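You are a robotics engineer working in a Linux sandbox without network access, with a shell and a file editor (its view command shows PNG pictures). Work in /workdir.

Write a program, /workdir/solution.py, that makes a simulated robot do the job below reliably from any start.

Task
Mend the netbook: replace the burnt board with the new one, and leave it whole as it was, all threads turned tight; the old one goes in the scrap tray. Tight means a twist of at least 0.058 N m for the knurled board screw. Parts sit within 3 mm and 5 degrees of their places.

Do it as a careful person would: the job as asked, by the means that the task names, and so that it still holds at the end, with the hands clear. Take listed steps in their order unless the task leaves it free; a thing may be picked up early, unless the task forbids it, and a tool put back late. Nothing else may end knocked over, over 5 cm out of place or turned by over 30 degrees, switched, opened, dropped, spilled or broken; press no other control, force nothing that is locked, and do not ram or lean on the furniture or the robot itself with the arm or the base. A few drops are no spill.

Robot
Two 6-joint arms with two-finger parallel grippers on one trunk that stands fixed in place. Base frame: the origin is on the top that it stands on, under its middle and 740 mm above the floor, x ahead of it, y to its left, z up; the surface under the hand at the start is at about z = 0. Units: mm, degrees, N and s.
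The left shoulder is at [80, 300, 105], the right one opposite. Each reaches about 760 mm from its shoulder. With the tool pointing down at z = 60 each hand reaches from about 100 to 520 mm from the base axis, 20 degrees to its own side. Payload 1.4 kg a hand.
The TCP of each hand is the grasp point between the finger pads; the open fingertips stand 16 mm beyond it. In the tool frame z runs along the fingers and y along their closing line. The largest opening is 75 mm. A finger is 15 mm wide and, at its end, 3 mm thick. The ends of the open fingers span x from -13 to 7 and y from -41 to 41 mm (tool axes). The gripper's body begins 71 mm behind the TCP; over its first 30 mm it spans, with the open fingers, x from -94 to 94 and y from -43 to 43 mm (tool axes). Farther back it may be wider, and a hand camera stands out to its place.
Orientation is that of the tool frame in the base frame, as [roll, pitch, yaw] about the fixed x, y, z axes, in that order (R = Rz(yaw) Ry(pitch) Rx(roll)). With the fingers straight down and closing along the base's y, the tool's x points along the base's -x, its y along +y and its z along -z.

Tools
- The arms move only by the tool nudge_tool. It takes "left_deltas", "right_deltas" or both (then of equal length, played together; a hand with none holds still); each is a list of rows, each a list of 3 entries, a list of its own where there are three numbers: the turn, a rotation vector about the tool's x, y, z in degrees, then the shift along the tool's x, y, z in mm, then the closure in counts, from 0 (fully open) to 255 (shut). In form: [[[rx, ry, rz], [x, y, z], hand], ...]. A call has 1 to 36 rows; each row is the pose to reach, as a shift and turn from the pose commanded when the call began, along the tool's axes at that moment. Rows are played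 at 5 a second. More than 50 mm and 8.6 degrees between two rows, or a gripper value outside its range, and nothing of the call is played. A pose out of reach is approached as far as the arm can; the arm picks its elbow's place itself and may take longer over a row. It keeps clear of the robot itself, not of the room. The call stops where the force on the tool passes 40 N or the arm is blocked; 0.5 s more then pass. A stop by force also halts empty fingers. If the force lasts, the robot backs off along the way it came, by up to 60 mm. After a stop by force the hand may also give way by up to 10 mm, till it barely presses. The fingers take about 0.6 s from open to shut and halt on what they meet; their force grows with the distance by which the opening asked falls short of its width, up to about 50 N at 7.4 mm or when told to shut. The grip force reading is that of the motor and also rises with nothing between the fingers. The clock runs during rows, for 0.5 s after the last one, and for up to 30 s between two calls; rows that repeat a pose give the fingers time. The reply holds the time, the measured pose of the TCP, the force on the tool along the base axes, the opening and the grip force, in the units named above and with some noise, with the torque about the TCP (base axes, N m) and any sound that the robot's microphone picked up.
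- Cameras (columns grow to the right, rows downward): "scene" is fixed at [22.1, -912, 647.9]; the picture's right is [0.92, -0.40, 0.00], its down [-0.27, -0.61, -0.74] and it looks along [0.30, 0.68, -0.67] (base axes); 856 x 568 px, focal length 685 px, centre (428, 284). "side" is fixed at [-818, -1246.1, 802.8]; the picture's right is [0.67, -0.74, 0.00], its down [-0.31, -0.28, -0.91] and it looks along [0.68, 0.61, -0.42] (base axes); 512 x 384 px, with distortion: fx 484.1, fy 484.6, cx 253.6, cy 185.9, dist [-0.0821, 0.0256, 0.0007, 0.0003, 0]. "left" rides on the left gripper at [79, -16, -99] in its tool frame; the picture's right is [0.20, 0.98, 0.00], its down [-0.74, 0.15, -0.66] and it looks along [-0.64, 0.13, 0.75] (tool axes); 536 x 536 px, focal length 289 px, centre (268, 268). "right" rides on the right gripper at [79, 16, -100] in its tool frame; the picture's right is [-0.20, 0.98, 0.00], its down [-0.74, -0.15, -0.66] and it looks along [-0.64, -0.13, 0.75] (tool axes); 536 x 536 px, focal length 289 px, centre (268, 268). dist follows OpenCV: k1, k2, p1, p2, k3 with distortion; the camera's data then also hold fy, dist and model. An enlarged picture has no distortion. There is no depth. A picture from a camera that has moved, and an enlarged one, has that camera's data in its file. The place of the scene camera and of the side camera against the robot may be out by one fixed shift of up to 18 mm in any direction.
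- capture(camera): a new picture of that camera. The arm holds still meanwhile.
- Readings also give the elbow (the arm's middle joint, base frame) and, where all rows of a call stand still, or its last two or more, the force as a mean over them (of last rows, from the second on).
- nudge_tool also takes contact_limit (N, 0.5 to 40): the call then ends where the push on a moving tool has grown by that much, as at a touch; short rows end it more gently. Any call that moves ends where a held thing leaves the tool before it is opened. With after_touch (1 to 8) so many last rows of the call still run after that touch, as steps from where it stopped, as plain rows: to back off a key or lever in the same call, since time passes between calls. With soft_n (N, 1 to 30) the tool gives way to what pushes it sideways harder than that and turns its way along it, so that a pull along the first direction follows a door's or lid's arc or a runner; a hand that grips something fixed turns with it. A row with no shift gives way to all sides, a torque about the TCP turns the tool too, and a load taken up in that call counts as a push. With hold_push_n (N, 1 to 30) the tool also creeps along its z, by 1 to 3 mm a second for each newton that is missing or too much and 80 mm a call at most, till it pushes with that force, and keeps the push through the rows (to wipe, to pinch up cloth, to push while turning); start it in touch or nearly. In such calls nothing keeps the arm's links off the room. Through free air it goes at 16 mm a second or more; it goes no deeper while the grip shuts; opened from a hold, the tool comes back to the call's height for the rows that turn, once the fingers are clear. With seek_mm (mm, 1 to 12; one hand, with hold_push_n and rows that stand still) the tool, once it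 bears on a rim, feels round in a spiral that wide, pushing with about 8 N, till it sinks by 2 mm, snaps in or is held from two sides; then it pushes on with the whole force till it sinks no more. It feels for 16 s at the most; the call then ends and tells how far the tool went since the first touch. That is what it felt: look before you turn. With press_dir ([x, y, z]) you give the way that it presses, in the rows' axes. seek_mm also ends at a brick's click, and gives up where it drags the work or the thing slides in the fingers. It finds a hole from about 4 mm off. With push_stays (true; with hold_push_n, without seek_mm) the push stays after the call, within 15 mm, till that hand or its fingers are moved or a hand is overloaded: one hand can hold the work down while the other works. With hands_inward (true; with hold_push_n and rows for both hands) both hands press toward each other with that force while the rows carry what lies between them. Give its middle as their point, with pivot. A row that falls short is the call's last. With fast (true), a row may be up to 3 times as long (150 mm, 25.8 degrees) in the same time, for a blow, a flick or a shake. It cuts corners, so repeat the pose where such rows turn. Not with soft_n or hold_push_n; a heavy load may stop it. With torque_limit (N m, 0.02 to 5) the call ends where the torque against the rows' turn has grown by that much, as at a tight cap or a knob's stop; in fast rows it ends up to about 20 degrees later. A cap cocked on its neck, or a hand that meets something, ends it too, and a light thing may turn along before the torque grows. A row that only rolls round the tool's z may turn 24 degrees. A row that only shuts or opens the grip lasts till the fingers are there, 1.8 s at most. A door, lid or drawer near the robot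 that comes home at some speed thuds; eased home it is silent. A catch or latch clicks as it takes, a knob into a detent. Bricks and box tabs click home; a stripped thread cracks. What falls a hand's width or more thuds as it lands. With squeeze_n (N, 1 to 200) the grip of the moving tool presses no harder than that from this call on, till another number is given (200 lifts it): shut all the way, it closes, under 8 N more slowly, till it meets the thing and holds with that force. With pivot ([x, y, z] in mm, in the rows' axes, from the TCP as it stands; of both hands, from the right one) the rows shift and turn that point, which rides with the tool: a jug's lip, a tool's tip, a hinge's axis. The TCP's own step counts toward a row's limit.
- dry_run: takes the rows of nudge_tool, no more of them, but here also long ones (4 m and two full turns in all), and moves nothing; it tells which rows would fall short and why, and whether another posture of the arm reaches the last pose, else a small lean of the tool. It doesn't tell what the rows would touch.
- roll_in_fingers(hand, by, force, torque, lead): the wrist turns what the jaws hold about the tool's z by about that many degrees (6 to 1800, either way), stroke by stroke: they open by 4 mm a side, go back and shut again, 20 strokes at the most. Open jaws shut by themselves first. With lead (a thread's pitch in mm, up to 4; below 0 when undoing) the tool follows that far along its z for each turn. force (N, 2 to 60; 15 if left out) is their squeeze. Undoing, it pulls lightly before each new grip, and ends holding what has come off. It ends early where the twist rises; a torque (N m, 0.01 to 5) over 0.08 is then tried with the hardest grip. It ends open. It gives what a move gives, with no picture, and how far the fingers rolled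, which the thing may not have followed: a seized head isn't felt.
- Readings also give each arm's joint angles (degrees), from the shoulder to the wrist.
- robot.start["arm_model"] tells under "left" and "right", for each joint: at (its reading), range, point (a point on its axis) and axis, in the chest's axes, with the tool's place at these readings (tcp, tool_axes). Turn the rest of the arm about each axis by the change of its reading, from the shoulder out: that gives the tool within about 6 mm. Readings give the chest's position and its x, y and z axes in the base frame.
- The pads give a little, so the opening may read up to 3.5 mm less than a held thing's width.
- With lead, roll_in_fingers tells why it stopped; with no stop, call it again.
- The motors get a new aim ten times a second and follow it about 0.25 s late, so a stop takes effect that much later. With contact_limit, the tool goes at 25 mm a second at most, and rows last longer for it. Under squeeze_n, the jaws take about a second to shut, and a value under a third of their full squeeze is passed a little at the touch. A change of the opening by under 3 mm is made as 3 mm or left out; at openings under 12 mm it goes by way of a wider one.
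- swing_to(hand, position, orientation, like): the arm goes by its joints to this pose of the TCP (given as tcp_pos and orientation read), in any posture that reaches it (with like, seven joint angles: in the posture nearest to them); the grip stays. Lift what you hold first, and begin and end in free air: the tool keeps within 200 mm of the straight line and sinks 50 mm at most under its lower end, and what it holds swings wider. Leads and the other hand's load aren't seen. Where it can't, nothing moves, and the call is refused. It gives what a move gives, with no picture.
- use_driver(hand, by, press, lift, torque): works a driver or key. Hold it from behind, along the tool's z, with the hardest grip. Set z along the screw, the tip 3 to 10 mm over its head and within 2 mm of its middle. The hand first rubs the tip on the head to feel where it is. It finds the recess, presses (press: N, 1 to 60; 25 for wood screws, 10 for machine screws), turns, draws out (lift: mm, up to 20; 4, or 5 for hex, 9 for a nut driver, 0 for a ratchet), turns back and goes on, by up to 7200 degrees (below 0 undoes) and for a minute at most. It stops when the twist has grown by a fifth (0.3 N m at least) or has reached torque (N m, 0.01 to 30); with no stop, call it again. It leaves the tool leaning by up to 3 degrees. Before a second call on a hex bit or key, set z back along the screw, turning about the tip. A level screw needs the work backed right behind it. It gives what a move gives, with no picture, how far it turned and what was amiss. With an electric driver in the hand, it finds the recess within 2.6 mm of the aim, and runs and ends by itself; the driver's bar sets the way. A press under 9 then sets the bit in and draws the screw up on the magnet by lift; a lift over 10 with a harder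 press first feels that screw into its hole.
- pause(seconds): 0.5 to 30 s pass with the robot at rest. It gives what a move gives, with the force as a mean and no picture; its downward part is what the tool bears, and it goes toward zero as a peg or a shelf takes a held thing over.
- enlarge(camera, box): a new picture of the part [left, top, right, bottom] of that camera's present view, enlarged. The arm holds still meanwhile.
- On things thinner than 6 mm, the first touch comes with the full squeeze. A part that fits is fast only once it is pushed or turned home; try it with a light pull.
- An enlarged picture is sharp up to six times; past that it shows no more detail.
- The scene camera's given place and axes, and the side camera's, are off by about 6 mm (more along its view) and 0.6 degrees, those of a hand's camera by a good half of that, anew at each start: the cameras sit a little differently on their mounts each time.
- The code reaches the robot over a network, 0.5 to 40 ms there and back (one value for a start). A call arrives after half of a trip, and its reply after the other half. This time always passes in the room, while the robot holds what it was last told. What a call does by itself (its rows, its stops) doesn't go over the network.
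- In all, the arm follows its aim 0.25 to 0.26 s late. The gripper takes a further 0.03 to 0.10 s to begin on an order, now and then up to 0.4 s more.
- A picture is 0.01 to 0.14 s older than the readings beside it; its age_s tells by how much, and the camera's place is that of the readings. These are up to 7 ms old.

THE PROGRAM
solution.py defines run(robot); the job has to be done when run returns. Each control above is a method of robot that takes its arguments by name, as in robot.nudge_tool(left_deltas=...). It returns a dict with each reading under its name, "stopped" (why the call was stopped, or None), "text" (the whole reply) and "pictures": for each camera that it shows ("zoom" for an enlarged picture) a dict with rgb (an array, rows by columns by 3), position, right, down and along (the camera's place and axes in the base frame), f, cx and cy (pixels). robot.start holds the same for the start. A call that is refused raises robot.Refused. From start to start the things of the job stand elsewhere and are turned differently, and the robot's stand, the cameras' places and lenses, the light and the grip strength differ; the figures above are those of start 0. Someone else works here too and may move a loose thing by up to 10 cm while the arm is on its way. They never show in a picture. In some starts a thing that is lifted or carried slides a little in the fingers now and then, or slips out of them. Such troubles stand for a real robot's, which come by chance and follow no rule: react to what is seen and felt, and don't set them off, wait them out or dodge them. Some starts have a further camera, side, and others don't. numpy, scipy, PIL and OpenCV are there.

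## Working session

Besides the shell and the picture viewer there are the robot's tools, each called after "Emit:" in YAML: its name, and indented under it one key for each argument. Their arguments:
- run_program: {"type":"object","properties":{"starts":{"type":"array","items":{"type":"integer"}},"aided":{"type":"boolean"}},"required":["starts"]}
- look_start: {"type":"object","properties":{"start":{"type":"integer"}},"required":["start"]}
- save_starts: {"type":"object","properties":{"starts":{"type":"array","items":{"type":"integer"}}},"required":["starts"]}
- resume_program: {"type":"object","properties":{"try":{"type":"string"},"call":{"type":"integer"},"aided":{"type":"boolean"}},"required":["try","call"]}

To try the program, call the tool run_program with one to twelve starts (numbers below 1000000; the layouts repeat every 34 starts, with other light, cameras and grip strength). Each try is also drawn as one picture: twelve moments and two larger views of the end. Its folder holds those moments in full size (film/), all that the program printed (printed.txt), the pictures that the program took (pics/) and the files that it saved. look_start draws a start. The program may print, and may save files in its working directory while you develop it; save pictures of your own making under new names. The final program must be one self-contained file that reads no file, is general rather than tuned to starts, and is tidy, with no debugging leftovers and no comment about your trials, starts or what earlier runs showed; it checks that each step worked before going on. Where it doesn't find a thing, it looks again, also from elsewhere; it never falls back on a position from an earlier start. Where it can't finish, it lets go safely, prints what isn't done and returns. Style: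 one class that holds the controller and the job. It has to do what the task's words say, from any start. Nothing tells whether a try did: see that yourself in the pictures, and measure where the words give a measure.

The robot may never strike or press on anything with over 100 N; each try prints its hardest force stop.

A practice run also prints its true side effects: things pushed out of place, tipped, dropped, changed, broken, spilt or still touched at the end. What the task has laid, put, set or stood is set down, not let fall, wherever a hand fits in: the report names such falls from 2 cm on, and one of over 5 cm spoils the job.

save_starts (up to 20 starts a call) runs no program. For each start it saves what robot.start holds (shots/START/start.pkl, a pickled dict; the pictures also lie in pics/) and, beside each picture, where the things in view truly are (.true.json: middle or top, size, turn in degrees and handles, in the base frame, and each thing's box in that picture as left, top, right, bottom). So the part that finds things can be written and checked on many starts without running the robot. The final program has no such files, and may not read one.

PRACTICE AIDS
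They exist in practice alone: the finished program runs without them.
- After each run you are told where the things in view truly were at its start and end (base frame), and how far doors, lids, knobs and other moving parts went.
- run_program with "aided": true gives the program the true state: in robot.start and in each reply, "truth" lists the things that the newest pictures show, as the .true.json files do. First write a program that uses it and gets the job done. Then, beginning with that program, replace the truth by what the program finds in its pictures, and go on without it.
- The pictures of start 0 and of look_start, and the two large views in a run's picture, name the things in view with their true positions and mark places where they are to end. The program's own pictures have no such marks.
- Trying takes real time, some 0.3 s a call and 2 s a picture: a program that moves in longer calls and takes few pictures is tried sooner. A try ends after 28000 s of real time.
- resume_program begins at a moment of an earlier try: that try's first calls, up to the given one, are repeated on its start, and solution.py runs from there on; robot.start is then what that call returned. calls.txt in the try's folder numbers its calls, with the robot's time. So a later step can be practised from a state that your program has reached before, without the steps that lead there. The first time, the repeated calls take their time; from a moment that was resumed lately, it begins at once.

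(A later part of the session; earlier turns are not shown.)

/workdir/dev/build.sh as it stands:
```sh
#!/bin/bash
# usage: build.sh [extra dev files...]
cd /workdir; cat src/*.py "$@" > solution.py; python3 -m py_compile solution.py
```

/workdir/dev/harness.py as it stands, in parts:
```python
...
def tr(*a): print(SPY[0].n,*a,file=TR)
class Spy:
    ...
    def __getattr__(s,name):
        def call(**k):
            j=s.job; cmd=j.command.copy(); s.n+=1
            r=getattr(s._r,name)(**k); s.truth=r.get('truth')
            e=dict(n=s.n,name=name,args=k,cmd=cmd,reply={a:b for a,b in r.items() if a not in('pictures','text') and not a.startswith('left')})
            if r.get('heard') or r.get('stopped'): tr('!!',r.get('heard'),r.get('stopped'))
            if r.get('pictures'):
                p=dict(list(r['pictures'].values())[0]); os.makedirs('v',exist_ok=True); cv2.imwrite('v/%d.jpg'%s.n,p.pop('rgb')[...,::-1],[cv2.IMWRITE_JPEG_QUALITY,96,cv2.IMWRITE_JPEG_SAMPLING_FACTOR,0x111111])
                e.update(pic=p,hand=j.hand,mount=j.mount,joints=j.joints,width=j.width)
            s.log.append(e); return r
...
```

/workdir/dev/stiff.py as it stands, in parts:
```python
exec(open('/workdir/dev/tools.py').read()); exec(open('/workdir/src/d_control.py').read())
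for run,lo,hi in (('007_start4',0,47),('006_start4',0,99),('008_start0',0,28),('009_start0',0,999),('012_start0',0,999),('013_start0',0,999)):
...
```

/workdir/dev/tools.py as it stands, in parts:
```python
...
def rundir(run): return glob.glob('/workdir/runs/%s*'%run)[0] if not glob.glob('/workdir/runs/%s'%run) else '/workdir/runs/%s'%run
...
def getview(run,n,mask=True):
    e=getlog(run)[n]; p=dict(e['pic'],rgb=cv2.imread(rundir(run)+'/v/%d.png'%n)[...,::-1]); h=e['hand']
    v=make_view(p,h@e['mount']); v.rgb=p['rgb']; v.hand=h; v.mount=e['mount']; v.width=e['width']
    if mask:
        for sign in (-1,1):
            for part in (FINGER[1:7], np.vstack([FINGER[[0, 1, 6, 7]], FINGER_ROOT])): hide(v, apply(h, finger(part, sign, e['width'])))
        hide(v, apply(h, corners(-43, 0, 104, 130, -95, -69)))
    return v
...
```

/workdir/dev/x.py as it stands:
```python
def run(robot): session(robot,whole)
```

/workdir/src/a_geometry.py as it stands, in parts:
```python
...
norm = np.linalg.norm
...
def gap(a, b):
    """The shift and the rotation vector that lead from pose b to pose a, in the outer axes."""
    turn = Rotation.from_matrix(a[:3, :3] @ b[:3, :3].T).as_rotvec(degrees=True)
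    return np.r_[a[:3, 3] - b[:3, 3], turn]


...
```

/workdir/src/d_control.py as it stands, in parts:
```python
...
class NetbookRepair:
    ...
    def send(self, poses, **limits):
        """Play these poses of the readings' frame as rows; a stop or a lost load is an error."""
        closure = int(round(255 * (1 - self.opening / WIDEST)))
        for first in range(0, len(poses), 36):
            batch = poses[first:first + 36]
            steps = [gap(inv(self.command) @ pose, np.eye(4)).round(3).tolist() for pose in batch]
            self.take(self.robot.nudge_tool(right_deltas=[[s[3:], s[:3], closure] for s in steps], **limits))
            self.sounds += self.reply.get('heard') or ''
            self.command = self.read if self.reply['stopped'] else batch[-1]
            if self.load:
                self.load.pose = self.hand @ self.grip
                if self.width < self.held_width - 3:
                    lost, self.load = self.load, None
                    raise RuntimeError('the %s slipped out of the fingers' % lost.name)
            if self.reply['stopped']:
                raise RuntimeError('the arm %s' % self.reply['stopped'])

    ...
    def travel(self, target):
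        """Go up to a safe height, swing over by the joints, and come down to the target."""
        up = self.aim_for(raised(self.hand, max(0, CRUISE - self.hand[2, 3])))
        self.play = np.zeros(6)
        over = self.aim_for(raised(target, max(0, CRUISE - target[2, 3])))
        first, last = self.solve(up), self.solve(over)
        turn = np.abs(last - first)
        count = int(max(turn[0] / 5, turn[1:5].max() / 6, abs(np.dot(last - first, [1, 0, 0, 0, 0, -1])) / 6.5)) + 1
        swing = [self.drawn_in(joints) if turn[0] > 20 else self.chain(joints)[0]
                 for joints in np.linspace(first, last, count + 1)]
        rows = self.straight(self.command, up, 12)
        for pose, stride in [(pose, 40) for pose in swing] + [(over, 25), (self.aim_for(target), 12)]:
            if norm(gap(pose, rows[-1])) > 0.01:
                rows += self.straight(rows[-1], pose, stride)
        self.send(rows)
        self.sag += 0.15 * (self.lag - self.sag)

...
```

```bash
cd /workdir; python3 - <<'EOF'
import pickle
L=pickle.load(open('runs/014_start0/log.pkl','rb'))
print({k:v for k,v in L[0]['reply'].items() if k!='truth'})
s=open('src/d_control.py').read()
s=s.replace("if turn[0] > 20 else","if self.samples and turn[0] > 20 else")
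s=s.replace('''            self.command = self.read if self.reply['stopped'] else batch[-1]
''','''            trouble = self.reply['stopped'] or norm(gap(batch[-1], self.read) * (1, 1, 0.5, 2, 2, 2)) > 25 and 'fell short'
            self.command = self.read if trouble else batch[-1]
''').replace('''            if self.reply['stopped']:
                raise RuntimeError('the arm %s' % self.reply['stopped'])''','''            if trouble:
                raise RuntimeError('the arm %s' % trouble)''')
open('src/d_control.py','w').write(s)
s=open('dev/harness.py').read()
s=s.replace("            if r.get('pictures'):","""            odd=[l for l in r['text'].split('\\n') if l and not l.startswith(('left_','right_','clock','chest'))]
            if odd and name not in ('capture','enlarge'): tr('??',odd)
            if r.get('pictures'):""")
open('dev/harness.py','w').write(s)
s=open('dev/tools.py').read()
s=s.replace("cv2.imread(rundir(run)+'/v/%d.png'%n)","cv2.imread(glob.glob(rundir(run)+'/v/%d.*'%n)[0])")
open('dev/tools.py','w').write(s)
EOF
dev/build.sh dev/harness.py dev/x.py; grep -n "stopped" runs/008_start0/printed.txt | head -1 | cut -c1-50
```

```text
{'stopped': None, 'clock': 2.4, 'right_tcp_pos': [130.2, -298.8, 130.6], 'right_orientation': [179.8, 0.5, 179.8], 'right_contact_force': [0.9, 0.1, 2.7], 'right_moment': [0.02, -0.02, -0.03], 'right_width': 74.9, 'right_finger_force': 0.1, 'right_joint angles': [0.4, -35.9, 0.0, 127.7, 87.7, 89.8, 0.6], 'right_elbow': [-75.0, -301.3, 319.1], 'right hand out of reach, approached as far as the arm can': 'row 9 (row 9: joint 4 at its end (1 is at the shoulder); short by 24.0 mm and 0.0 degrees)', "right joints allow a turn about the tool's z of": [10.0, 0.0], 'chest position': [0.1, -0.2, 105.0], 'chest axes': [[1.0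, 0.0, 0.0], [0.0, 1.0, 0.0], [0.0, 0.0, 1.0]]}
20:29 down p [-196.37 -231.96   24.33] yaw -149.6 
```

Emit:
run_program:
  starts: [0,1]
  aided: true

```text
start 0: the program ran to its end; ended at 479 s after 689 calls; force stops 0; side effects: nb screw is still touched; picture: runs/015_start0/film.png
truly, at the start (base frame, mm): new board middle [408.0, 28.0, 16.0], turned -103.0 degrees; knurled board screw middle [403.0, -167.0, 19.0], turned -90.0 degrees; knurled board screw middle [336.0, -167.0, 19.0], turned -90.0 degrees; knurled board screw middle [336.0, -272.0, 19.0], turned -90.0 degrees; netbook cooler middle [382.0, -303.0, 20.0], turned -90.0 degrees; netbook battery middle [289.0, -257.0, 18.0], turned -90.0 degrees; burnt board middle [366.0, -219.0, 21.0], turned -90.0 degrees; scrap top [354.0, -526.0, 4.0], turned -112.0 degrees; red power plug middle [292.0, 223.0, 6.0], turned 180.0 degrees; netbook leaflet middle [595.0, -293.0, 133.0], turned -94.0 degrees; yellow network plug middle [327.0, 167.0, 7.0], turned 180.0 degrees; wiring chart middle [603.0, 375.0, 133.0], turned -90.0 degrees; black power plug middle [222.0, 218.0, 6.0], turned 180.0 degrees; green data plug middle [257.0, 163.0, 5.0], turned 180.0 degrees; scrap tray middle [354.0, -526.0, 13.0], turned -112.0 degrees; blue data plug middle [187.0, 173.0, 5.0], turned 180.0 degrees
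truly, at the end (base frame, mm): new board middle [408.0, 28.0, 16.0], turned -103.0 degrees; knurled board screw middle [293.0, -4.0, 21.0], turned 134.0 degrees; knurled board screw middle [293.0, -36.0, 15.0], turned 133.0 degrees; knurled board screw middle [336.0, -272.0, 19.0], turned -90.0 degrees; netbook cooler middle [17.0, -553.0, 8.0], turned 133.0 degrees; netbook battery middle [182.0, -511.0, 8.0], turned -153.0 degrees; burnt board middle [366.0, -220.0, 21.0], turned -90.0 degrees; scrap top [354.0, -526.0, 4.0], turned -112.0 degrees; foam pad middle [395.0, -2.0, 5.0], turned -79.0 degrees; green data plug middle [257.0, 163.0, 5.0], turned 180.0 degrees; yellow network plug middle [327.0, 167.0, 7.0], turned 180.0 degrees; red power plug middle [292.0, 223.0, 6.0], turned 180.0 degrees; blue data plug middle [187.0, 173.0, 5.0], turned 180.0 degrees; wiring chart middle [603.0, 375.0, 133.0], turned -90.0 degrees; black power plug middle [222.0, 218.0, 6.0], turned 180.0 degrees; netbook leaflet middle [595.0, -293.0, 133.0], turned -94.0 degrees
Trouble in undoing screw 2: the hand does not come to rest at its aim.
Trouble in undoing screw 2: the screw 2 does not go into its hole.
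Trouble in undoing screw 2: the screw 2 does not go into its hole.
Trouble in undoing screw 2: the screw 2 does not go into its hole.
Trouble in undoing screw 2: the hand does not come to rest at its aim.
GAVE UP at undoing screw 2
real time 500 cpu 18

start 1: the program ran to its end; ended at 134 s after 124 calls; force stops 0; side effects: nb board is still touched; picture: runs/015_start1/film.png
truly, at the start (base frame, mm): new board middle [288.0, 55.0, 17.0], turned 157.0 degrees; knurled board screw middle [353.0, -167.0, 19.0], turned -90.0 degrees; knurled board screw middle [286.0, -167.0, 19.0], turned -90.0 degrees; knurled board screw middle [286.0, -272.0, 19.0], turned -90.0 degrees; netbook cooler middle [332.0, -303.0, 20.0], turned -90.0 degrees; netbook battery middle [239.0, -257.0, 18.0], turned -90.0 degrees; burnt board middle [316.0, -219.0, 21.0], turned -90.0 degrees; scrap top [238.0, -520.0, 4.0], turned -76.0 degrees; netbook leaflet middle [532.0, -240.0, 133.0], turned -89.0 degrees; wiring chart middle [553.0, 375.0, 133.0], turned -90.0 degrees; red power plug middle [242.0, 223.0, 6.0], turned 180.0 degrees; yellow network plug middle [277.0, 167.0, 7.0], turned 180.0 degrees; green data plug middle [207.0, 163.0, 5.0], turned 180.0 degrees; black power plug middle [172.0, 218.0, 6.0], turned 180.0 degrees; scrap tray middle [238.0, -520.0, 13.0], turned -76.0 degrees; foam pad middle [338.0, -21.0, 5.0], turned -116.0 degrees
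truly, at the end (base frame, mm): new board middle [288.0, 55.0, 29.0], turned 157.0 degrees; knurled board screw middle [353.0, -167.0, 19.0], turned -90.0 degrees; knurled board screw middle [286.0, -167.0, 19.0], turned -90.0 degrees; knurled board screw middle [286.0, -272.0, 19.0], turned -90.0 degrees; netbook cooler middle [-37.0, -462.0, 8.0], turned 35.0 degrees; netbook battery middle [37.0, -554.0, 8.0], turned -170.0 degrees; burnt board middle [316.0, -219.0, 21.0], turned -90.0 degrees; scrap top [238.0, -520.0, 4.0], turned -76.0 degrees; foam pad middle [338.0, -21.0, 5.0], turned -116.0 degrees; yellow network plug middle [277.0, 167.0, 7.0], turned 180.0 degrees; green data plug middle [207.0, 163.0, 5.0], turned 180.0 degrees; wiring chart middle [553.0, 375.0, 133.0], turned -90.0 degrees; red power plug middle [242.0, 223.0, 6.0], turned 180.0 degrees; blue data plug middle [137.0, 173.0, 5.0], turned 180.0 degrees; black power plug middle [172.0, 218.0, 6.0], turned 180.0 degrees; netbook leaflet middle [532.0, -240.0, 133.0], turned -89.0 degrees
Trouble in taking the battery out: the hand does not come to rest at its aim.
Trouble in clearing the screw rack: there is no free place for the new board.
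Trouble in clearing the screw rack: there is no free place for the new board.
Trouble in clearing the screw rack: there is no free place for the new board.
Trouble in clearing the screw rack: there is no free place for the new board.
Trouble in clearing the screw rack: there is no free place for the new board.
GAVE UP at clearing the screw rack
real time 110 cpu 11
```

```bash
cd /workdir; wc -l src/*.py dev/*.py; cat src/a_geometry.py src/b_models.py
```

```text
    76 src/a_geometry.py
   130 src/b_models.py
   173 src/c_vision.py
   228 src/d_control.py
   148 src/e_looking.py
   165 src/f_handling.py
   158 src/g_screws.py
    96 src/h_job.py
    25 dev/arm1.py
    15 dev/arm2.py
    57 dev/ba.py
    17 dev/ba2.py
    41 dev/common.py
    67 dev/fing.py
     6 dev/fing2.py
    71 dev/harness.py
    19 dev/lag.py
    29 dev/lib0.py
    26 dev/m2.py
    34 dev/m3.py
    14 dev/mont.py
     5 dev/o1.py
    16 dev/ortho.py
    34 dev/r1.py
    23 dev/reach.py
    68 dev/refine.py
    17 dev/stiff.py
    14 dev/summ.py
    13 dev/t1.py
    44 dev/tools.py
     1 dev/x.py
    28 dev/x1.py
    30 dev/x2.py
    27 dev/x3.py
  1915 total
"""Replace the burnt main board of a netbook, using the right arm and its hand camera.

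All poses are 4 x 4 matrices in the bench frame: its origin lies on the table under the middle of
the clamped netbook, x points at the hinges and z up. Lengths are in mm, angles in degrees.
Things are found by fitting their measured outlines to the edges in the hand camera's pictures.
The same pictures show where the hand truly is, which corrects the arm's readings.
"""
from types import SimpleNamespace

import cv2
import numpy as np
from scipy.optimize import least_squares
from scipy.spatial.transform import Rotation

inv = np.linalg.inv
norm = np.linalg.norm


# ---------------------------------------------------------------------------------- geometry

def rigid(shift=(0, 0, 0), turn=(0, 0, 0)):
    """The pose with this position and this rotation vector."""
    pose = np.eye(4)
    pose[:3, :3] = cv2.Rodrigues(np.radians(np.asarray(turn, float)))[0]
    pose[:3, 3] = shift
    return pose


def flat(x=0, y=0, z=0, yaw=0):
    return rigid((x, y, z), (0, 0, yaw))


def downward(x, y, z, yaw):
    """A tool pose with the fingers down; at yaw 0 the camera looks along +x."""
    return flat(x, y, z, yaw) @ np.diag([-1.0, 1, -1, 1])


def raised(pose, height):
    return flat(z=height) @ pose


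def apply(pose, points):
    return np.asarray(points, float) @ pose[:3, :3].T + pose[:3, 3]


def gap(a, b):
    """The shift and the rotation vector that lead from pose b to pose a, in the outer axes."""
    turn = Rotation.from_matrix(a[:3, :3] @ b[:3, :3].T).as_rotvec(degrees=True)
    return np.r_[a[:3, 3] - b[:3, 3], turn]


def moved(pose, step):
    """The pose after a step such as gap() gives."""
    result = rigid(turn=step[3:]) @ pose
    result[:3, 3] = pose[:3, 3] + step[:3]
    return result


def wrap(angle):
    return (angle + 180) % 360 - 180


def yaw_of(pose):
    return np.degrees(np.arctan2(-pose[0, 1], pose[1, 1]))


def tilt_of(pose):
    return np.degrees(np.arccos(min(1.0, abs(pose[2, 2]))))


def corners(x, y, dx, dy, low, high):
    """The eight corners of an upright block with this middle, size and range of heights."""
    return np.array([(x + i * dx / 2, y + j * dy / 2, z)
                     for i in (-1, 1) for j in (-1, 1) for z in (low, high)])


# ---------------------------------------------------------------------------------- outlines
# An outline has one row for each edge point: place (3), tangent (3), the mix of red, green and
# blue that is higher inside than outside (3), and from which side the edge can be seen (1).

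LIGHT, DARK = (0.33, 0.34, 0.33), (-0.33, -0.34, -0.33)
GREEN, ORANGE, RED = (-0.6, 1, -0.4), (1, -0.5, -0.5), (0.7, -0.7, 0)
PALE, BLACK, LACQUER = (1, 0, 0), (0, -1, 0), (-0.9, 0.7, -0.4)
ANY, FAR, NEAR = 0, 1, -1


def edge_rows(points, tangents, colour, side):
    count = len(points)
    return np.c_[points, np.broadcast_to(tangents, (count, 3)), np.tile((*colour, side), (count, 1))]


def line(colour, start, end, side=ANY, trim=0.0, spacing=1.5):
    start, end = np.array(start, float), np.array(end, float)
    length = norm(end - start)
    count = max(2, int((length - 2 * trim) / spacing))
    along = trim + (np.arange(count) + 0.5) * (length - 2 * trim) / count
    tangent = (end - start) / length
    return edge_rows(start + along[:, None] * tangent, tangent, colour, side)


def rectangle(colour, x, y, dx, dy, z, side=ANY, trim=0.3, spacing=1.5, omit=()):
    """A level rectangle; omit names sides to leave out, such as '+x'."""
    ring = [(x + i * dx / 2, y + j * dy / 2, z) for i, j in ((1, -1), (1, 1), (-1, 1), (-1, -1), (1, -1))]
    return np.vstack([line(colour, a, b, side, trim, spacing)
                      for a, b, name in zip(ring, ring[1:], ('+x', '+y', '-x', '-y')) if name not in omit])


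def circle(colour, x, y, radius, z, side=ANY, spacing=1.5):
    angles = np.linspace(0, 2 * np.pi, max(12, int(2 * np.pi * radius / spacing)), endpoint=False)
    cos, sin = np.cos(angles), np.sin(angles)
    return edge_rows(np.c_[x + radius * cos, y + radius * sin, z + 0 * cos], np.c_[-sin, cos, 0 * cos],
                     colour, side)


def block(colour, x, y, dx, dy, low, high, **options):
    """The silhouette of an upright block: the far edges of its top, the near ones of its foot."""
    return np.vstack([rectangle(colour, x, y, dx, dy, high, FAR, **options),
                      rectangle(colour, x, y, dx, dy, low, NEAR, **options)])


def path(colour, points, **options):
    return np.vstack([line(colour, a, b, **options) for a, b in zip(points, points[1:])])


def placed(pose, outline):
    return np.c_[apply(pose, outline[:, :3]), outline[:, 3:6] @ pose[:3, :3].T, outline[:, 6:]]


# The silhouette of a finger in the tool frame, with y counted outward from its pad.
FINGER = np.array([(7.1, 19.77, -43.02), (6.76, 7.63, -13.39), (6.54, 2.92, 13.61), (7.27, 1.65, 13.3),
                   (6.16, -0.04, 13.71), (-4.27, 0, 13.87), (-16.72, 0.03, 0.2), (-42.3, 1.81, -27.64)])
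FINGER_ROOT = np.array([(-70, 4, -60), (7, 4, -75), (7, 32, -75), (7, 28, -58)])


def finger(points, sign, opening):
    return points * (1, sign, 1) + (0, sign * opening / 2, 0)


def fingers_outline(opening):
    return np.vstack([path(DARK, finger(FINGER, sign, opening)[::sign]) for sign in (-1, 1)])


def pinch(x, y, z, yaw, lean=0):
    """The tool's pose with its fingertips at this point; a lean lowers the camera's side."""
    return (downward(x, y, z + 4 * abs(np.sin(np.radians(lean))), yaw) @ rigid(turn=(0, -lean, 0))
            @ rigid((-0.7, 0, -14.6)))


# ------------------------------------------------------------------------------------ things
# A thing has its origin in the middle of its underside, a screw in the middle of its head's top.
# face: the height of most of its outline. solids: blocks that enclose it. seat: its pose in the
# netbook. grips: places and yaws of the fingertips, and the width there. push: the force that seats it.

SCREW_HOLES = [(-30, 52, 1.6), (37, 52, 1.6), (-30, -52, 1.6)]
RACK_HOLES = [(0, y, 12) for y in (-30, 0, 30)]
HEAD, SHANK, PITCH, TURNS, TIGHT = 11.7, 6.0, 0.5, 6.0, 0.058

BOARD = dict(
    seat=flat(35, 48, 15), face=1.6, push=6,
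    grips=[(8, 3, 3.6, -90, 12), (8, 3, 3.6, 90, 12), (8, 14, 3.6, 0, 40), (8, 14, 3.6, 180, 40)],
    outline=np.vstack(
        [rectangle(LACQUER, 0, 0, 96, 126, 1.6, trim=4, spacing=2.5),
         block(BLACK, 8, 14, 12, 40, 1.6, 12.3, trim=1), rectangle(PALE, 8, 14, 4.1, 34.1, 12.65, spacing=3),
         block(PALE, 42, -18, 12, 16, 1.6, 7.4, omit=['+x'])]
        + [block(PALE, 41, y, 14, 14, 1.6, 7.9, omit=['+x']) for y in (6, 26)]
        + [rectangle(PALE, -24.5, y, 6.9, 6.6, 4.4) for y in (11.9, 20.9, 29.9)]
        + [rectangle(ORANGE, x, y, 11.2, 11.2, 1.7) for x, y, _ in SCREW_HOLES]),
    solids=[corners(0, 0, 96, 126, 0, 1.6), corners(8, 14, 12, 40, 0, 12.6), corners(41, 4, 14, 60, 0, 8)])
COOLER = dict(
    seat=flat(45, -62, 12), face=14, push=26, grips=[(1, 0, 3.5, 0, 52), (1, 0, 3.5, 180, 52)],
    outline=np.vstack(
        [rectangle(LIGHT, 0, 0, 52.2, 52.2, 14, trim=9), circle(DARK, 0, 0, 17.25, 14),
         circle(LIGHT, 0, 0, 7.85, 13), rectangle(ORANGE, 0, 78, 28.1, 28.1, 8.65),
         rectangle(LIGHT, 0, 78, 34, 10, 9.7)]
        + [rectangle(LIGHT, x, -33.3, 11.2, 10.4, 7.05, trim=2.5, omit=['+y']) for x in (-20, 20)]),
    solids=[corners(5, 0, 64, 52, 0, 15), corners(0, -33, 52, 11, 6, 7), corners(0, 78, 34, 28, 6, 13),
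            corners(16, 45, 38, 40, 9, 16)])
BATTERY = dict(
    seat=flat(-55, 10, 10), face=16.3, push=26, grips=[(0, -1, 5.5, -90, 48), (0, -9, 5.5, 90, 48)],
    outline=np.vstack(
        [rectangle(LIGHT, -10.77, -14.05, 10.2, 73, 16.4), rectangle(LIGHT, 45.8, 18, 5.6, 18.1, 14.7, spacing=1),
         block(DARK, 0, 0, 48, 160, 0, 15.6, trim=2, spacing=5)]),
    solids=[corners(0, 0, 48, 160, 0, 16.4), corners(36, 18, 26, 20, 5, 15)])
SCREW = dict(
    face=0, solids=[corners(0, 0, 10, 10, -HEAD, 0)],
    outline=np.vstack([placed(flat(yaw=yaw), path(DARK, [(0.5, -0.5, 0), (2.5, -0.5, 0), (2.5, 0.5, 0), (0.5, 0.5, 0)],
                                                  trim=0.15, spacing=0.25)) for yaw in (0, 90, 180, 270)]))
RACK = dict(
    face=10, solids=[corners(0, 0, 32, 90, 0, 12)],
    outline=np.vstack([block(ORANGE, 0, 0, 32.2, 90.2, 0, 12, trim=4)]
                      + [circle(DARK, x, y, 1.95, z) for x, y, z in RACK_HOLES]))
TRAY = dict(
    face=16, solids=[corners(0, 0, 141, 167, 0, 26)],
    outline=np.vstack([rectangle(RED, 0, 0, 140.5, 166.8, 24.6, FAR, trim=12, spacing=3),
                       rectangle(RED, 0, 0, 135, 160, 1, NEAR, trim=12, spacing=3)]))
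CASE = np.vstack(
    [rectangle(GREEN, -8, -80, 21.9, 79.8, 11.7), rectangle(LIGHT, -7.95, -83.9, 18.1, 50.1, 12.2),
     rectangle(LIGHT, 0, 0, 177.9, 255.9, 10.47, FAR, trim=3, spacing=4)]
    + [circle(LIGHT, -71.9, y, 8, 15.3) for y in (-109.9, 109.9)]
    + [rectangle(ORANGE, x, y, 19.8, 21.9, 18.7, FAR, trim=1.5) for x in (-54.9, 54.9) for y in (-136.7, 136.7)])
NETBOOK = np.vstack([CASE] + [placed(part['seat'], part['outline']) for part in (BOARD, COOLER, BATTERY)])


def thing(name, model, seated=False):
    return SimpleNamespace(name=name, seated=seated, pose=model['seat'] if seated else None, **model)
```

```bash
cd /workdir; cat src/c_vision.py src/d_control.py
```

```text
# ------------------------------------------------------------------------------------ vision

def make_view(picture, camera):
    """A picture with its gradients, its camera's pose and a mask of what is hidden in it."""
    image = cv2.GaussianBlur(np.asarray(picture['rgb'], np.float32), (0, 0), 0.7)
    return SimpleNamespace(
        image=image, camera=camera, f=picture['f'], centre=np.array([picture['cx'], picture['cy']]) - 0.5,
        du=cv2.Scharr(image, -1, 1, 0) / 32, dv=cv2.Scharr(image, -1, 0, 1) / 32,
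        hidden=np.zeros(image.shape[:2], np.uint8))


def project(view, points):
    """The pixels and the depths of points."""
    local = apply(inv(view.camera), points)
    depth = np.maximum(local[..., 2], 1.0)
    return view.centre + view.f * local[..., :2] / depth[..., None], depth


def sample(image, pixels, outside=0):
    grid = np.clip(pixels, -9999, 9999).astype(np.float32).reshape(len(pixels), -1, 2)
    values = cv2.remap(image, grid, None, cv2.INTER_LINEAR, borderValue=(outside,) * 4)
    return values.reshape(pixels.shape[:-1] + image.shape[2:])


def hide(view, points, margin=1.0):
    """Mask the hull of these points, and a margin in mm round it."""
    pixels, depth = project(view, points)
    hull = cv2.convexHull(np.clip(pixels, -9999, 9999).round().astype(np.int32))
    cv2.fillConvexPoly(view.hidden, hull, 255)
    cv2.polylines(view.hidden, [hull], True, 255, max(1, int(2 * margin * view.f / max(depth.max(), 50))))


def behind(view, things):
    """A copy of the view in which these things hide what lies behind them."""
    copy = SimpleNamespace(**vars(view))
    copy.hidden = view.hidden.copy()
    for item in things:
        for solid in item.solids:
            hide(copy, apply(item.pose, solid))
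    return copy


def in_sight(view, outline, pose):
    """The rows of an outline that can be seen, with their pixels, outward normals and pixels per mm."""
    points, tangents = apply(pose, outline[:, :3]), outline[:, 3:6] @ pose[:3, :3].T
    pixels, depth = project(view, points)
    along = project(view, points + 0.1 * tangents)[0] - pixels
    normals = along[:, ::-1] * (-1, 1) / (norm(along, axis=1, keepdims=True) + 1e-9)
    away = np.sum(np.cross(tangents, pose[:3, 2]) * (points - view.camera[:3, 3]), axis=1)
    seen = (depth > 20) & (away * outline[:, 9] >= 0) & (sample(view.hidden, pixels, 255) == 0)
    return outline[seen], pixels[seen], normals[seen], view.f / depth[seen]


def edge_offsets(view, colours, pixels, normals, reach):
    """How many pixels along each normal the best fitting edge lies, and whether there is one."""
    steps = np.arange(-np.ceil(reach.max()) - 1, np.ceil(reach.max()) + 1.1, 0.5)
    probes = pixels[:, None] + steps[:, None] * normals[:, None]
    du, dv = (np.einsum('nsc,nc->ns', sample(g, probes), colours) for g in (view.du, view.dv))
    across = -(du * normals[:, :1] + dv * normals[:, 1:])
    askew = np.abs(du * normals[:, 1:] - dv * normals[:, :1])
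    faint = 1.2 + 0.015 * sample(view.image, probes).mean(axis=2)
    peak = ((across >= np.roll(across, 1, 1)) & (across >= np.roll(across, -1, 1)) & (across > faint)
            & (askew < 0.6 * across) & (np.abs(steps) <= reach[:, None]) & (sample(view.hidden, probes, 255) == 0))
    merit = np.where(peak, np.sqrt(np.abs(across)) * (1 - 0.5 * (steps / reach[:, None]) ** 2), 0)
    rows, best = np.arange(len(pixels)), np.clip(merit.argmax(axis=1), 2, len(steps) - 3)
    before, at, after = (across[rows, best + k] for k in (-2, 0, 2))
    fraction = np.clip(0.5 * (before - after) / np.minimum(before - 2 * at + after, -1e-6), -0.7, 0.7)
    return steps[best] + fraction, peak.any(axis=1)


def fit(view, outline, guess, slack=(2, 1), reach=3.0, pivot=None, detail=0.8):
    """Fit an outline to the picture, starting from a guess of its pose.

    slack is how far the guess may be off (mm and degrees, or all six) about the pivot, reach how
    far an edge is sought at first, and detail how far at last. The result has the pose, the count
    of points that lie on an edge, and their share of those in sight.
    """
    pivot = guess[:3, 3] if pivot is None else pivot
    prior = np.diag(np.repeat(np.asarray(slack, float), 6 // len(slack)) ** -2)
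    result = SimpleNamespace(pose=guess, count=0, share=0.0)
    step = np.zeros(6)
    for span in [*np.geomspace(reach, detail, 2 + int(2.5 * np.log(reach / detail))), detail]:
        rows, pixels, normals, scale = in_sight(view, outline, result.pose)
        if len(rows) < 8:
            result.count, result.share = 0, 0.0
            break
        offsets, found = edge_offsets(view, rows[:, 6:9], pixels, normals, np.maximum(span * scale, 1.5))
        edges = pixels + offsets[:, None] * normals
        fuzz = np.maximum(detail / 3.2, 0.5 / scale)
        for _ in range(3):
            points = apply(result.pose, rows[:, :3])
            pixels = project(view, points)[0]
            miss = np.sum((edges - pixels) * normals, axis=1) / scale
            pull = np.c_[normals, -np.sum(normals * (pixels - view.centre), axis=1) / view.f] @ view.camera[:3, :3].T
            slope = np.c_[pull, np.radians(np.cross(points - pivot - step[:3], pull))]
            spread = np.maximum(fuzz, span / 3)
            weight = found / (spread * (1 + (miss / spread) ** 2)) ** 2
            information = prior + slope.T @ (slope * weight[:, None])
            step += np.linalg.solve(information, slope.T @ (weight * miss) - prior @ step)
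            result.pose = rigid(pivot + step[:3], step[3:]) @ rigid(-pivot) @ guess
        result.count = int(np.sum(found & (np.abs(miss) < 1.6 * fuzz)))
        result.share = result.count / len(rows)
    return result


def top_view(view, height, middle, radius, cell):
    """The picture as seen from above at this height (rows: x, columns: y), and where it is valid."""
    axis = np.arange(-radius, radius + cell / 2, cell)
    grid = np.stack(np.broadcast_arrays(middle[0] + axis[:, None], middle[1] + axis, height), axis=-1)
    pixels, depth = project(view, grid)
    return sample(view.image, pixels), (depth > 20) & (sample(view.hidden, pixels, 255) == 0)


def candidates(view, outline, z, face, middle, radius, yaws, count=3, cell=2.0):
    """The level poses at height z whose outline best matches the picture, seen from above."""
    pad = int(norm(outline[:, :2], axis=1).max() / cell) + 2
    size = 2 * int(radius / cell) + 1
    image, valid = top_view(view, z + face, middle, (size // 2 + pad) * cell, cell)
    valid = cv2.erode(valid.astype(np.uint8), np.ones((5, 5), np.uint8))
    image = cv2.GaussianBlur(image, (0, 0), 0.7)
    outline = outline[::max(1, len(outline) // 160)]
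    colours, colour_of = np.unique(outline[:, 6:9], axis=0, return_inverse=True)
    maps = []
    for colour in colours:
        channel = image @ colour.astype(np.float32)
        dx, dy = cv2.Scharr(channel, -1, 0, 1) / 32, cv2.Scharr(channel, -1, 1, 0) / 32
        strength = np.hypot(dx, dy)
        strength = valid * np.clip(strength / (2 + 0.04 * image.mean(axis=2)) - 0.3, 0, 1)
        heading = np.arctan2(-dx, dy)
        for k in range(16):
            match = strength * np.maximum(np.cos(heading - k * np.pi / 8), 0) ** 6
            match = cv2.GaussianBlur(cv2.dilate(match.astype(np.float32), np.ones((3, 3))), (0, 0), 0.8)
            maps.append(match - 0.7 * cv2.blur(match, (15, 15)))
    peaks = []
    for yaw in yaws:
        turned = placed(flat(yaw=yaw), outline)
        starts = np.round(turned[:, :2] / cell).astype(int) + pad
        headings = np.round(np.arctan2(turned[:, 4], turned[:, 3]) * 8 / np.pi).astype(int) % 16
        score = np.zeros((size, size), np.float32)
        for (i, j), k in zip(starts, 16 * colour_of.ravel() + headings):
            score += maps[k][i:i + size, j:j + size]
        for _ in range(2):
            i, j = np.unravel_index(score.argmax(), score.shape)
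            peaks.append((score[i, j], middle[0] + (i - size // 2) * cell, middle[1] + (j - size // 2) * cell, yaw))
            score[max(0, i - 6):i + 7, max(0, j - 6):j + 7] = 0
    poses = []
    for _, x, y, yaw in sorted(peaks, reverse=True):
        if len(poses) < count and all(norm(gap(flat(x, y, z, yaw), other)) > 13 for other in poses):
            poses.append(flat(x, y, z, yaw))
    return poses


def tint(colours):
    """Green against red and against blue, which a shadow hardly changes."""
    levels = np.log(colours + 8)
    return levels[..., 1:2] - levels[..., ::2]


def is_scorched(view, board_pose):
    """Whether a board is brown round its three power chips, or None where they are out of sight."""
    pixels = project(view, apply(board_pose, [(x, y, 1.6) for x in (-33, -16) for y in range(15, 28)]))[0]
    pixels = pixels[sample(view.hidden, pixels, 255) == 0]
    return np.median(tint(sample(view.image, pixels))[:, 0]) < 0.25 if len(pixels) > 15 else None


def find_cross(view, guess, radius):
    """The pose of a screw's head near this one, from the cross in its top, or None."""
    local = SimpleNamespace(**{**vars(view), 'camera': inv(guess) @ view.camera})
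    fits = [fit(local, SCREW['outline'], pose, (0.4, 0.4, 0.4, 1, 1, 10), 0.45, detail=0.25)
            for pose in candidates(local, SCREW['outline'], 0, 0, (0, 0), radius, range(-45, 45, 6), 2, 0.18)]
    best = max(fits, key=lambda found: found.count)
    return guess @ best.pose if best.count > 0.6 * len(SCREW['outline']) else None

# ----------------------------------------------------------------------------- robot and job

MOVING_JOINTS = [0, 1, 3, 4, 5, 6]
WIDEST = 75.0
CRUISE = 64.0
STROKE = 225.0
MAP_RADIUS, MAP_CELL = 480, 4


class NetbookRepair:
    """The controller of the right arm, and the job."""

    def __init__(self, robot):
        self.robot = robot
        start = robot.start
        model = start['arm_model']['right']
        chest = rigid(start['chest position'])
        chest[:3, :3] = Rotation.from_matrix(np.transpose(start['chest axes'])).as_matrix()
        axes = np.array(model['axis'])[MOVING_JOINTS] @ chest[:3, :3].T
        self.axes = axes / norm(axes, axis=1, keepdims=True)
        self.anchors = apply(chest, model['point'])[MOVING_JOINTS]
        self.ranges = np.array(model['range'])[MOVING_JOINTS]
        self.home_joints = np.array(model['at'])[MOVING_JOINTS]
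        self.home = chest @ self.frame(model['tcp'], model['tool_axes'])
        self.take(start)
        self.command = self.read
        self.opening = WIDEST
        picture = start['pictures']['right']
        self.lens = {key: picture[key] for key in ('f', 'cx', 'cy')}
        self.mount = inv(self.read) @ self.frame(picture['position'],
                                                 [picture[key] for key in ('right', 'down', 'along')])
        self.base = np.eye(4)
        self.offsets = np.zeros(6)
        self.play = np.zeros(6)
        self.sag = np.zeros(6)
        self.samples = []
        self.sounds = ''
        self.table_tint = None
        self.map_middle = None
        self.bare = np.zeros((2 * MAP_RADIUS // MAP_CELL + 1,) * 2, bool)
        self.battery, self.cooler = thing('battery', BATTERY, True), thing('cooler', COOLER, True)
        self.burnt, self.new = thing('burnt board', BOARD, True), thing('new board', BOARD)
        self.parts = [self.battery, self.cooler, self.burnt, self.new]
        self.rack, self.tray = thing('screw rack', RACK), thing('scrap tray', TRAY)
        self.screws = [thing('screw %d' % number, SCREW) for number in (1, 2, 3)]
        self.load, self.grip, self.held_width = None, None, 0

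    # ------------------------------------------------------------------------ kinematics

    @staticmethod
    def frame(position, axes):
        return rigid(position, Rotation.from_matrix(np.transpose(axes)).as_rotvec(degrees=True))

    def chain(self, joints):
        """The tool's pose in the base frame at these joint angles, and its change per degree of each."""
        pose, axes, anchors = np.eye(4), [], []
        for axis, anchor, angle in zip(self.axes, self.anchors, joints - self.home_joints):
            axes.append(pose[:3, :3] @ axis)
            anchors.append(apply(pose, anchor))
            pose = pose @ rigid(anchor, axis * angle) @ rigid(-anchor)
        pose = pose @ self.home
        return pose, np.c_[np.radians(np.cross(axes, pose[:3, 3] - anchors)), axes].T

    def solve(self, pose, seed=None):
        """The joint angles for a tool pose in the base frame, or None where the arm is too short."""
        if seed is None:
            x, y, _ = apply(pose @ inv(self.home), self.anchors[5]) - self.anchors[0]
            swing = np.degrees(np.arctan2(y, x))
            seed = (swing, 20, 90, 70, 90, wrap(swing - yaw_of(pose)))
        joints = np.array(seed, float)
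        for _ in range(30):
            reached, slope = self.chain(joints)
            miss = gap(pose, reached)
            if norm(miss) < 1e-3:
                return joints
            step = np.linalg.solve(slope.T @ slope + 1e-5 * np.eye(6), slope.T @ miss)
            joints += step / max(1, np.abs(step).max() / 20)
        return None

    def joints_for(self, target, seed=None):
        """The readings of the joints at which the hand truly has this pose, or None."""
        joints = self.solve(inv(self.base) @ target, seed)
        return None if joints is None else joints - self.offsets - self.play

    def freedom(self, target):
        """How many degrees the joint that is nearest to its end has left at this pose."""
        joints = self.joints_for(target)
        if joints is None:
            return -90.0
        return min(np.min(joints - self.ranges[:, 0]), np.min(self.ranges[:, 1] - joints), joints[2] - 25)

    @property
    def hand(self):
        """The true pose of the tool."""
        return self.base @ self.chain(self.joints + self.offsets + self.play)[0]

    @property
    def shoulder(self):
        return apply(self.base, self.anchors[0])[:2]

    def bearing(self, point):
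        x, y = point[:2] - self.shoulder
        return np.degrees(np.arctan2(y, x))

    def learn(self, hand):
        """Take in that the tool truly has this pose: refit the joints' zeros and the robot's place."""
        if all(norm(self.joints - joints) > 6 for joints, _ in self.samples):
            self.samples.append((self.joints, hand))
            trust = np.array([2, 2, 3, 6, 6, 6.0])
            prior = np.c_[np.diag([1, 1, 0.7, 0.3, 0.5, 0.5]), np.zeros((6, 4))]
            for _ in range(3):
                slopes, misses = [prior], [-prior[:, :6] @ self.offsets]
                for joints, seen in self.samples:
                    pose, slope = self.chain(joints + self.offsets)
                    slopes.append(trust[:, None] * np.c_[slope, np.eye(6, 3), slope[:, 0]])
                    misses.append(trust * gap(inv(self.base) @ seen, pose))
                step = np.linalg.lstsq(np.vstack(slopes), np.concatenate(misses), rcond=None)[0]
                self.offsets = self.offsets + step[:6]
                self.base = (self.base @ rigid(self.anchors[0] + step[6:9], self.axes[0] * step[9])
                             @ rigid(-self.anchors[0]))
        self.settle(hand)

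    def settle(self, hand):
        """Put what the arm's model doesn't explain of this true pose down to the play in its gears."""
        joints = self.solve(inv(self.base) @ hand, self.joints)
        if joints is not None:
            self.play = joints - self.joints - self.offsets

    # ---------------------------------------------------------------------------- motion

    def take(self, reply):
        self.reply = reply
        turn = Rotation.from_euler('xyz', reply['right_orientation'], degrees=True).as_rotvec(degrees=True)
        self.read = rigid(reply['right_tcp_pos'], turn)
        angles = np.array(reply['right_joint angles'])[MOVING_JOINTS]
        joints = self.solve(self.read, angles)
        self.joints = angles if joints is None else joints
        self.width = reply['right_width']
        self.upthrust = reply['right_contact_force'][2]

    def send(self, poses, **limits):
        """Play these poses of the readings' frame as rows; a stop or a lost load is an error."""
        closure = int(round(255 * (1 - self.opening / WIDEST)))
        for first in range(0, len(poses), 36):
            batch = poses[first:first + 36]
            steps = [gap(inv(self.command) @ pose, np.eye(4)).round(3).tolist() for pose in batch]
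            self.take(self.robot.nudge_tool(right_deltas=[[s[3:], s[:3], closure] for s in steps], **limits))
            self.sounds += self.reply.get('heard') or ''
            trouble = self.reply['stopped'] or norm(gap(batch[-1], self.read) * (1, 1, 0.5, 2, 2, 2)) > 25 and 'fell short'
            self.command = self.read if trouble else batch[-1]
            if self.load:
                self.load.pose = self.hand @ self.grip
                if self.width < self.held_width - 3:
                    lost, self.load = self.load, None
                    raise RuntimeError('the %s slipped out of the fingers' % lost.name)
            if trouble:
                raise RuntimeError('the arm %s' % trouble)

    @property
    def lag(self):
        """By how much each joint trails its command."""
        joints = self.solve(self.command, self.joints)
        return self.sag if joints is None else joints - self.joints

    @staticmethod
    def straight(start, end, stride):
        step = gap(end, start)
        count = int(max(norm(step[:3]) / stride, norm(step[3:]) / 7)) + 1
        return [moved(start, step * k / count) for k in range(1, count + 1)]

    def aim_for(self, target, lead=0):
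        """The pose to command so that the hand truly gets to the target."""
        joints = self.joints_for(target)
        if joints is None:
            raise RuntimeError('a pose is out of reach')
        return self.chain(np.clip(joints + self.sag + lead, *self.ranges.T))[0]

    def move(self, target, stride=10.0):
        """Go in a straight line, at most a stride in each row."""
        self.send(self.straight(self.command, self.aim_for(target), stride))

    def creep(self, target):
        """Make a small correction, leading each joint by what its friction holds it back."""
        needed = self.solve(self.aim_for(target), self.joints) - self.sag - self.joints
        drag = self.lag - self.sag
        lead = np.where(drag * needed > 0, drag, -0.5 * drag) * (np.abs(needed) > 0.03)
        self.send(self.straight(self.command, self.aim_for(target, np.clip(lead, -1.5, 1.5)), 12))

    def drawn_in(self, joints):
        """The commanded pose at these joints, pulled back until the hand is clear of the leaflet."""
        pose = self.chain(joints)[0]
        wrist = apply(self.base @ pose @ inv(self.home), self.anchors[5])[:2] - self.shoulder
        excess = max(0, 1 - (75 - self.shoulder[0]) / max(wrist[0], 1))
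        return inv(self.base) @ flat(*-excess * wrist) @ self.base @ pose

    def travel(self, target):
        """Go up to a safe height, swing over by the joints, and come down to the target."""
        up = self.aim_for(raised(self.hand, max(0, CRUISE - self.hand[2, 3])))
        self.play = np.zeros(6)
        over = self.aim_for(raised(target, max(0, CRUISE - target[2, 3])))
        first, last = self.solve(up), self.solve(over)
        turn = np.abs(last - first)
        count = int(max(turn[0] / 5, turn[1:5].max() / 6, abs(np.dot(last - first, [1, 0, 0, 0, 0, -1])) / 6.5)) + 1
        swing = [self.drawn_in(joints) if self.samples and turn[0] > 20 else self.chain(joints)[0]
                 for joints in np.linspace(first, last, count + 1)]
        rows = self.straight(self.command, up, 12)
        for pose, stride in [(pose, 40) for pose in swing] + [(over, 25), (self.aim_for(target), 12)]:
            if norm(gap(pose, rows[-1])) > 0.01:
                rows += self.straight(rows[-1], pose, stride)
        self.send(rows)
        self.sag += 0.15 * (self.lag - self.sag)

    def press(self, push, depth):
        """Go straight down, by depth at the most, until the tool pushes this hard or a catch clicks."""
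        floor, idle = self.hand[2, 3] - depth, max(self.upthrust, 0) + 1
        self.sounds = ''
        while self.upthrust < idle + push and self.hand[2, 3] > floor and 'click' not in self.sounds:
            if self.read[2, 3] - self.command[2, 3] > 5 + push:
                break
            self.send([raised(self.command, -1.5)])

    def relax(self):
        self.send(self.straight(self.command, self.chain(self.joints + self.sag)[0], 10))

    def fingers(self, opening, **limits):
        self.opening = opening
        self.send([self.command], **limits)
```

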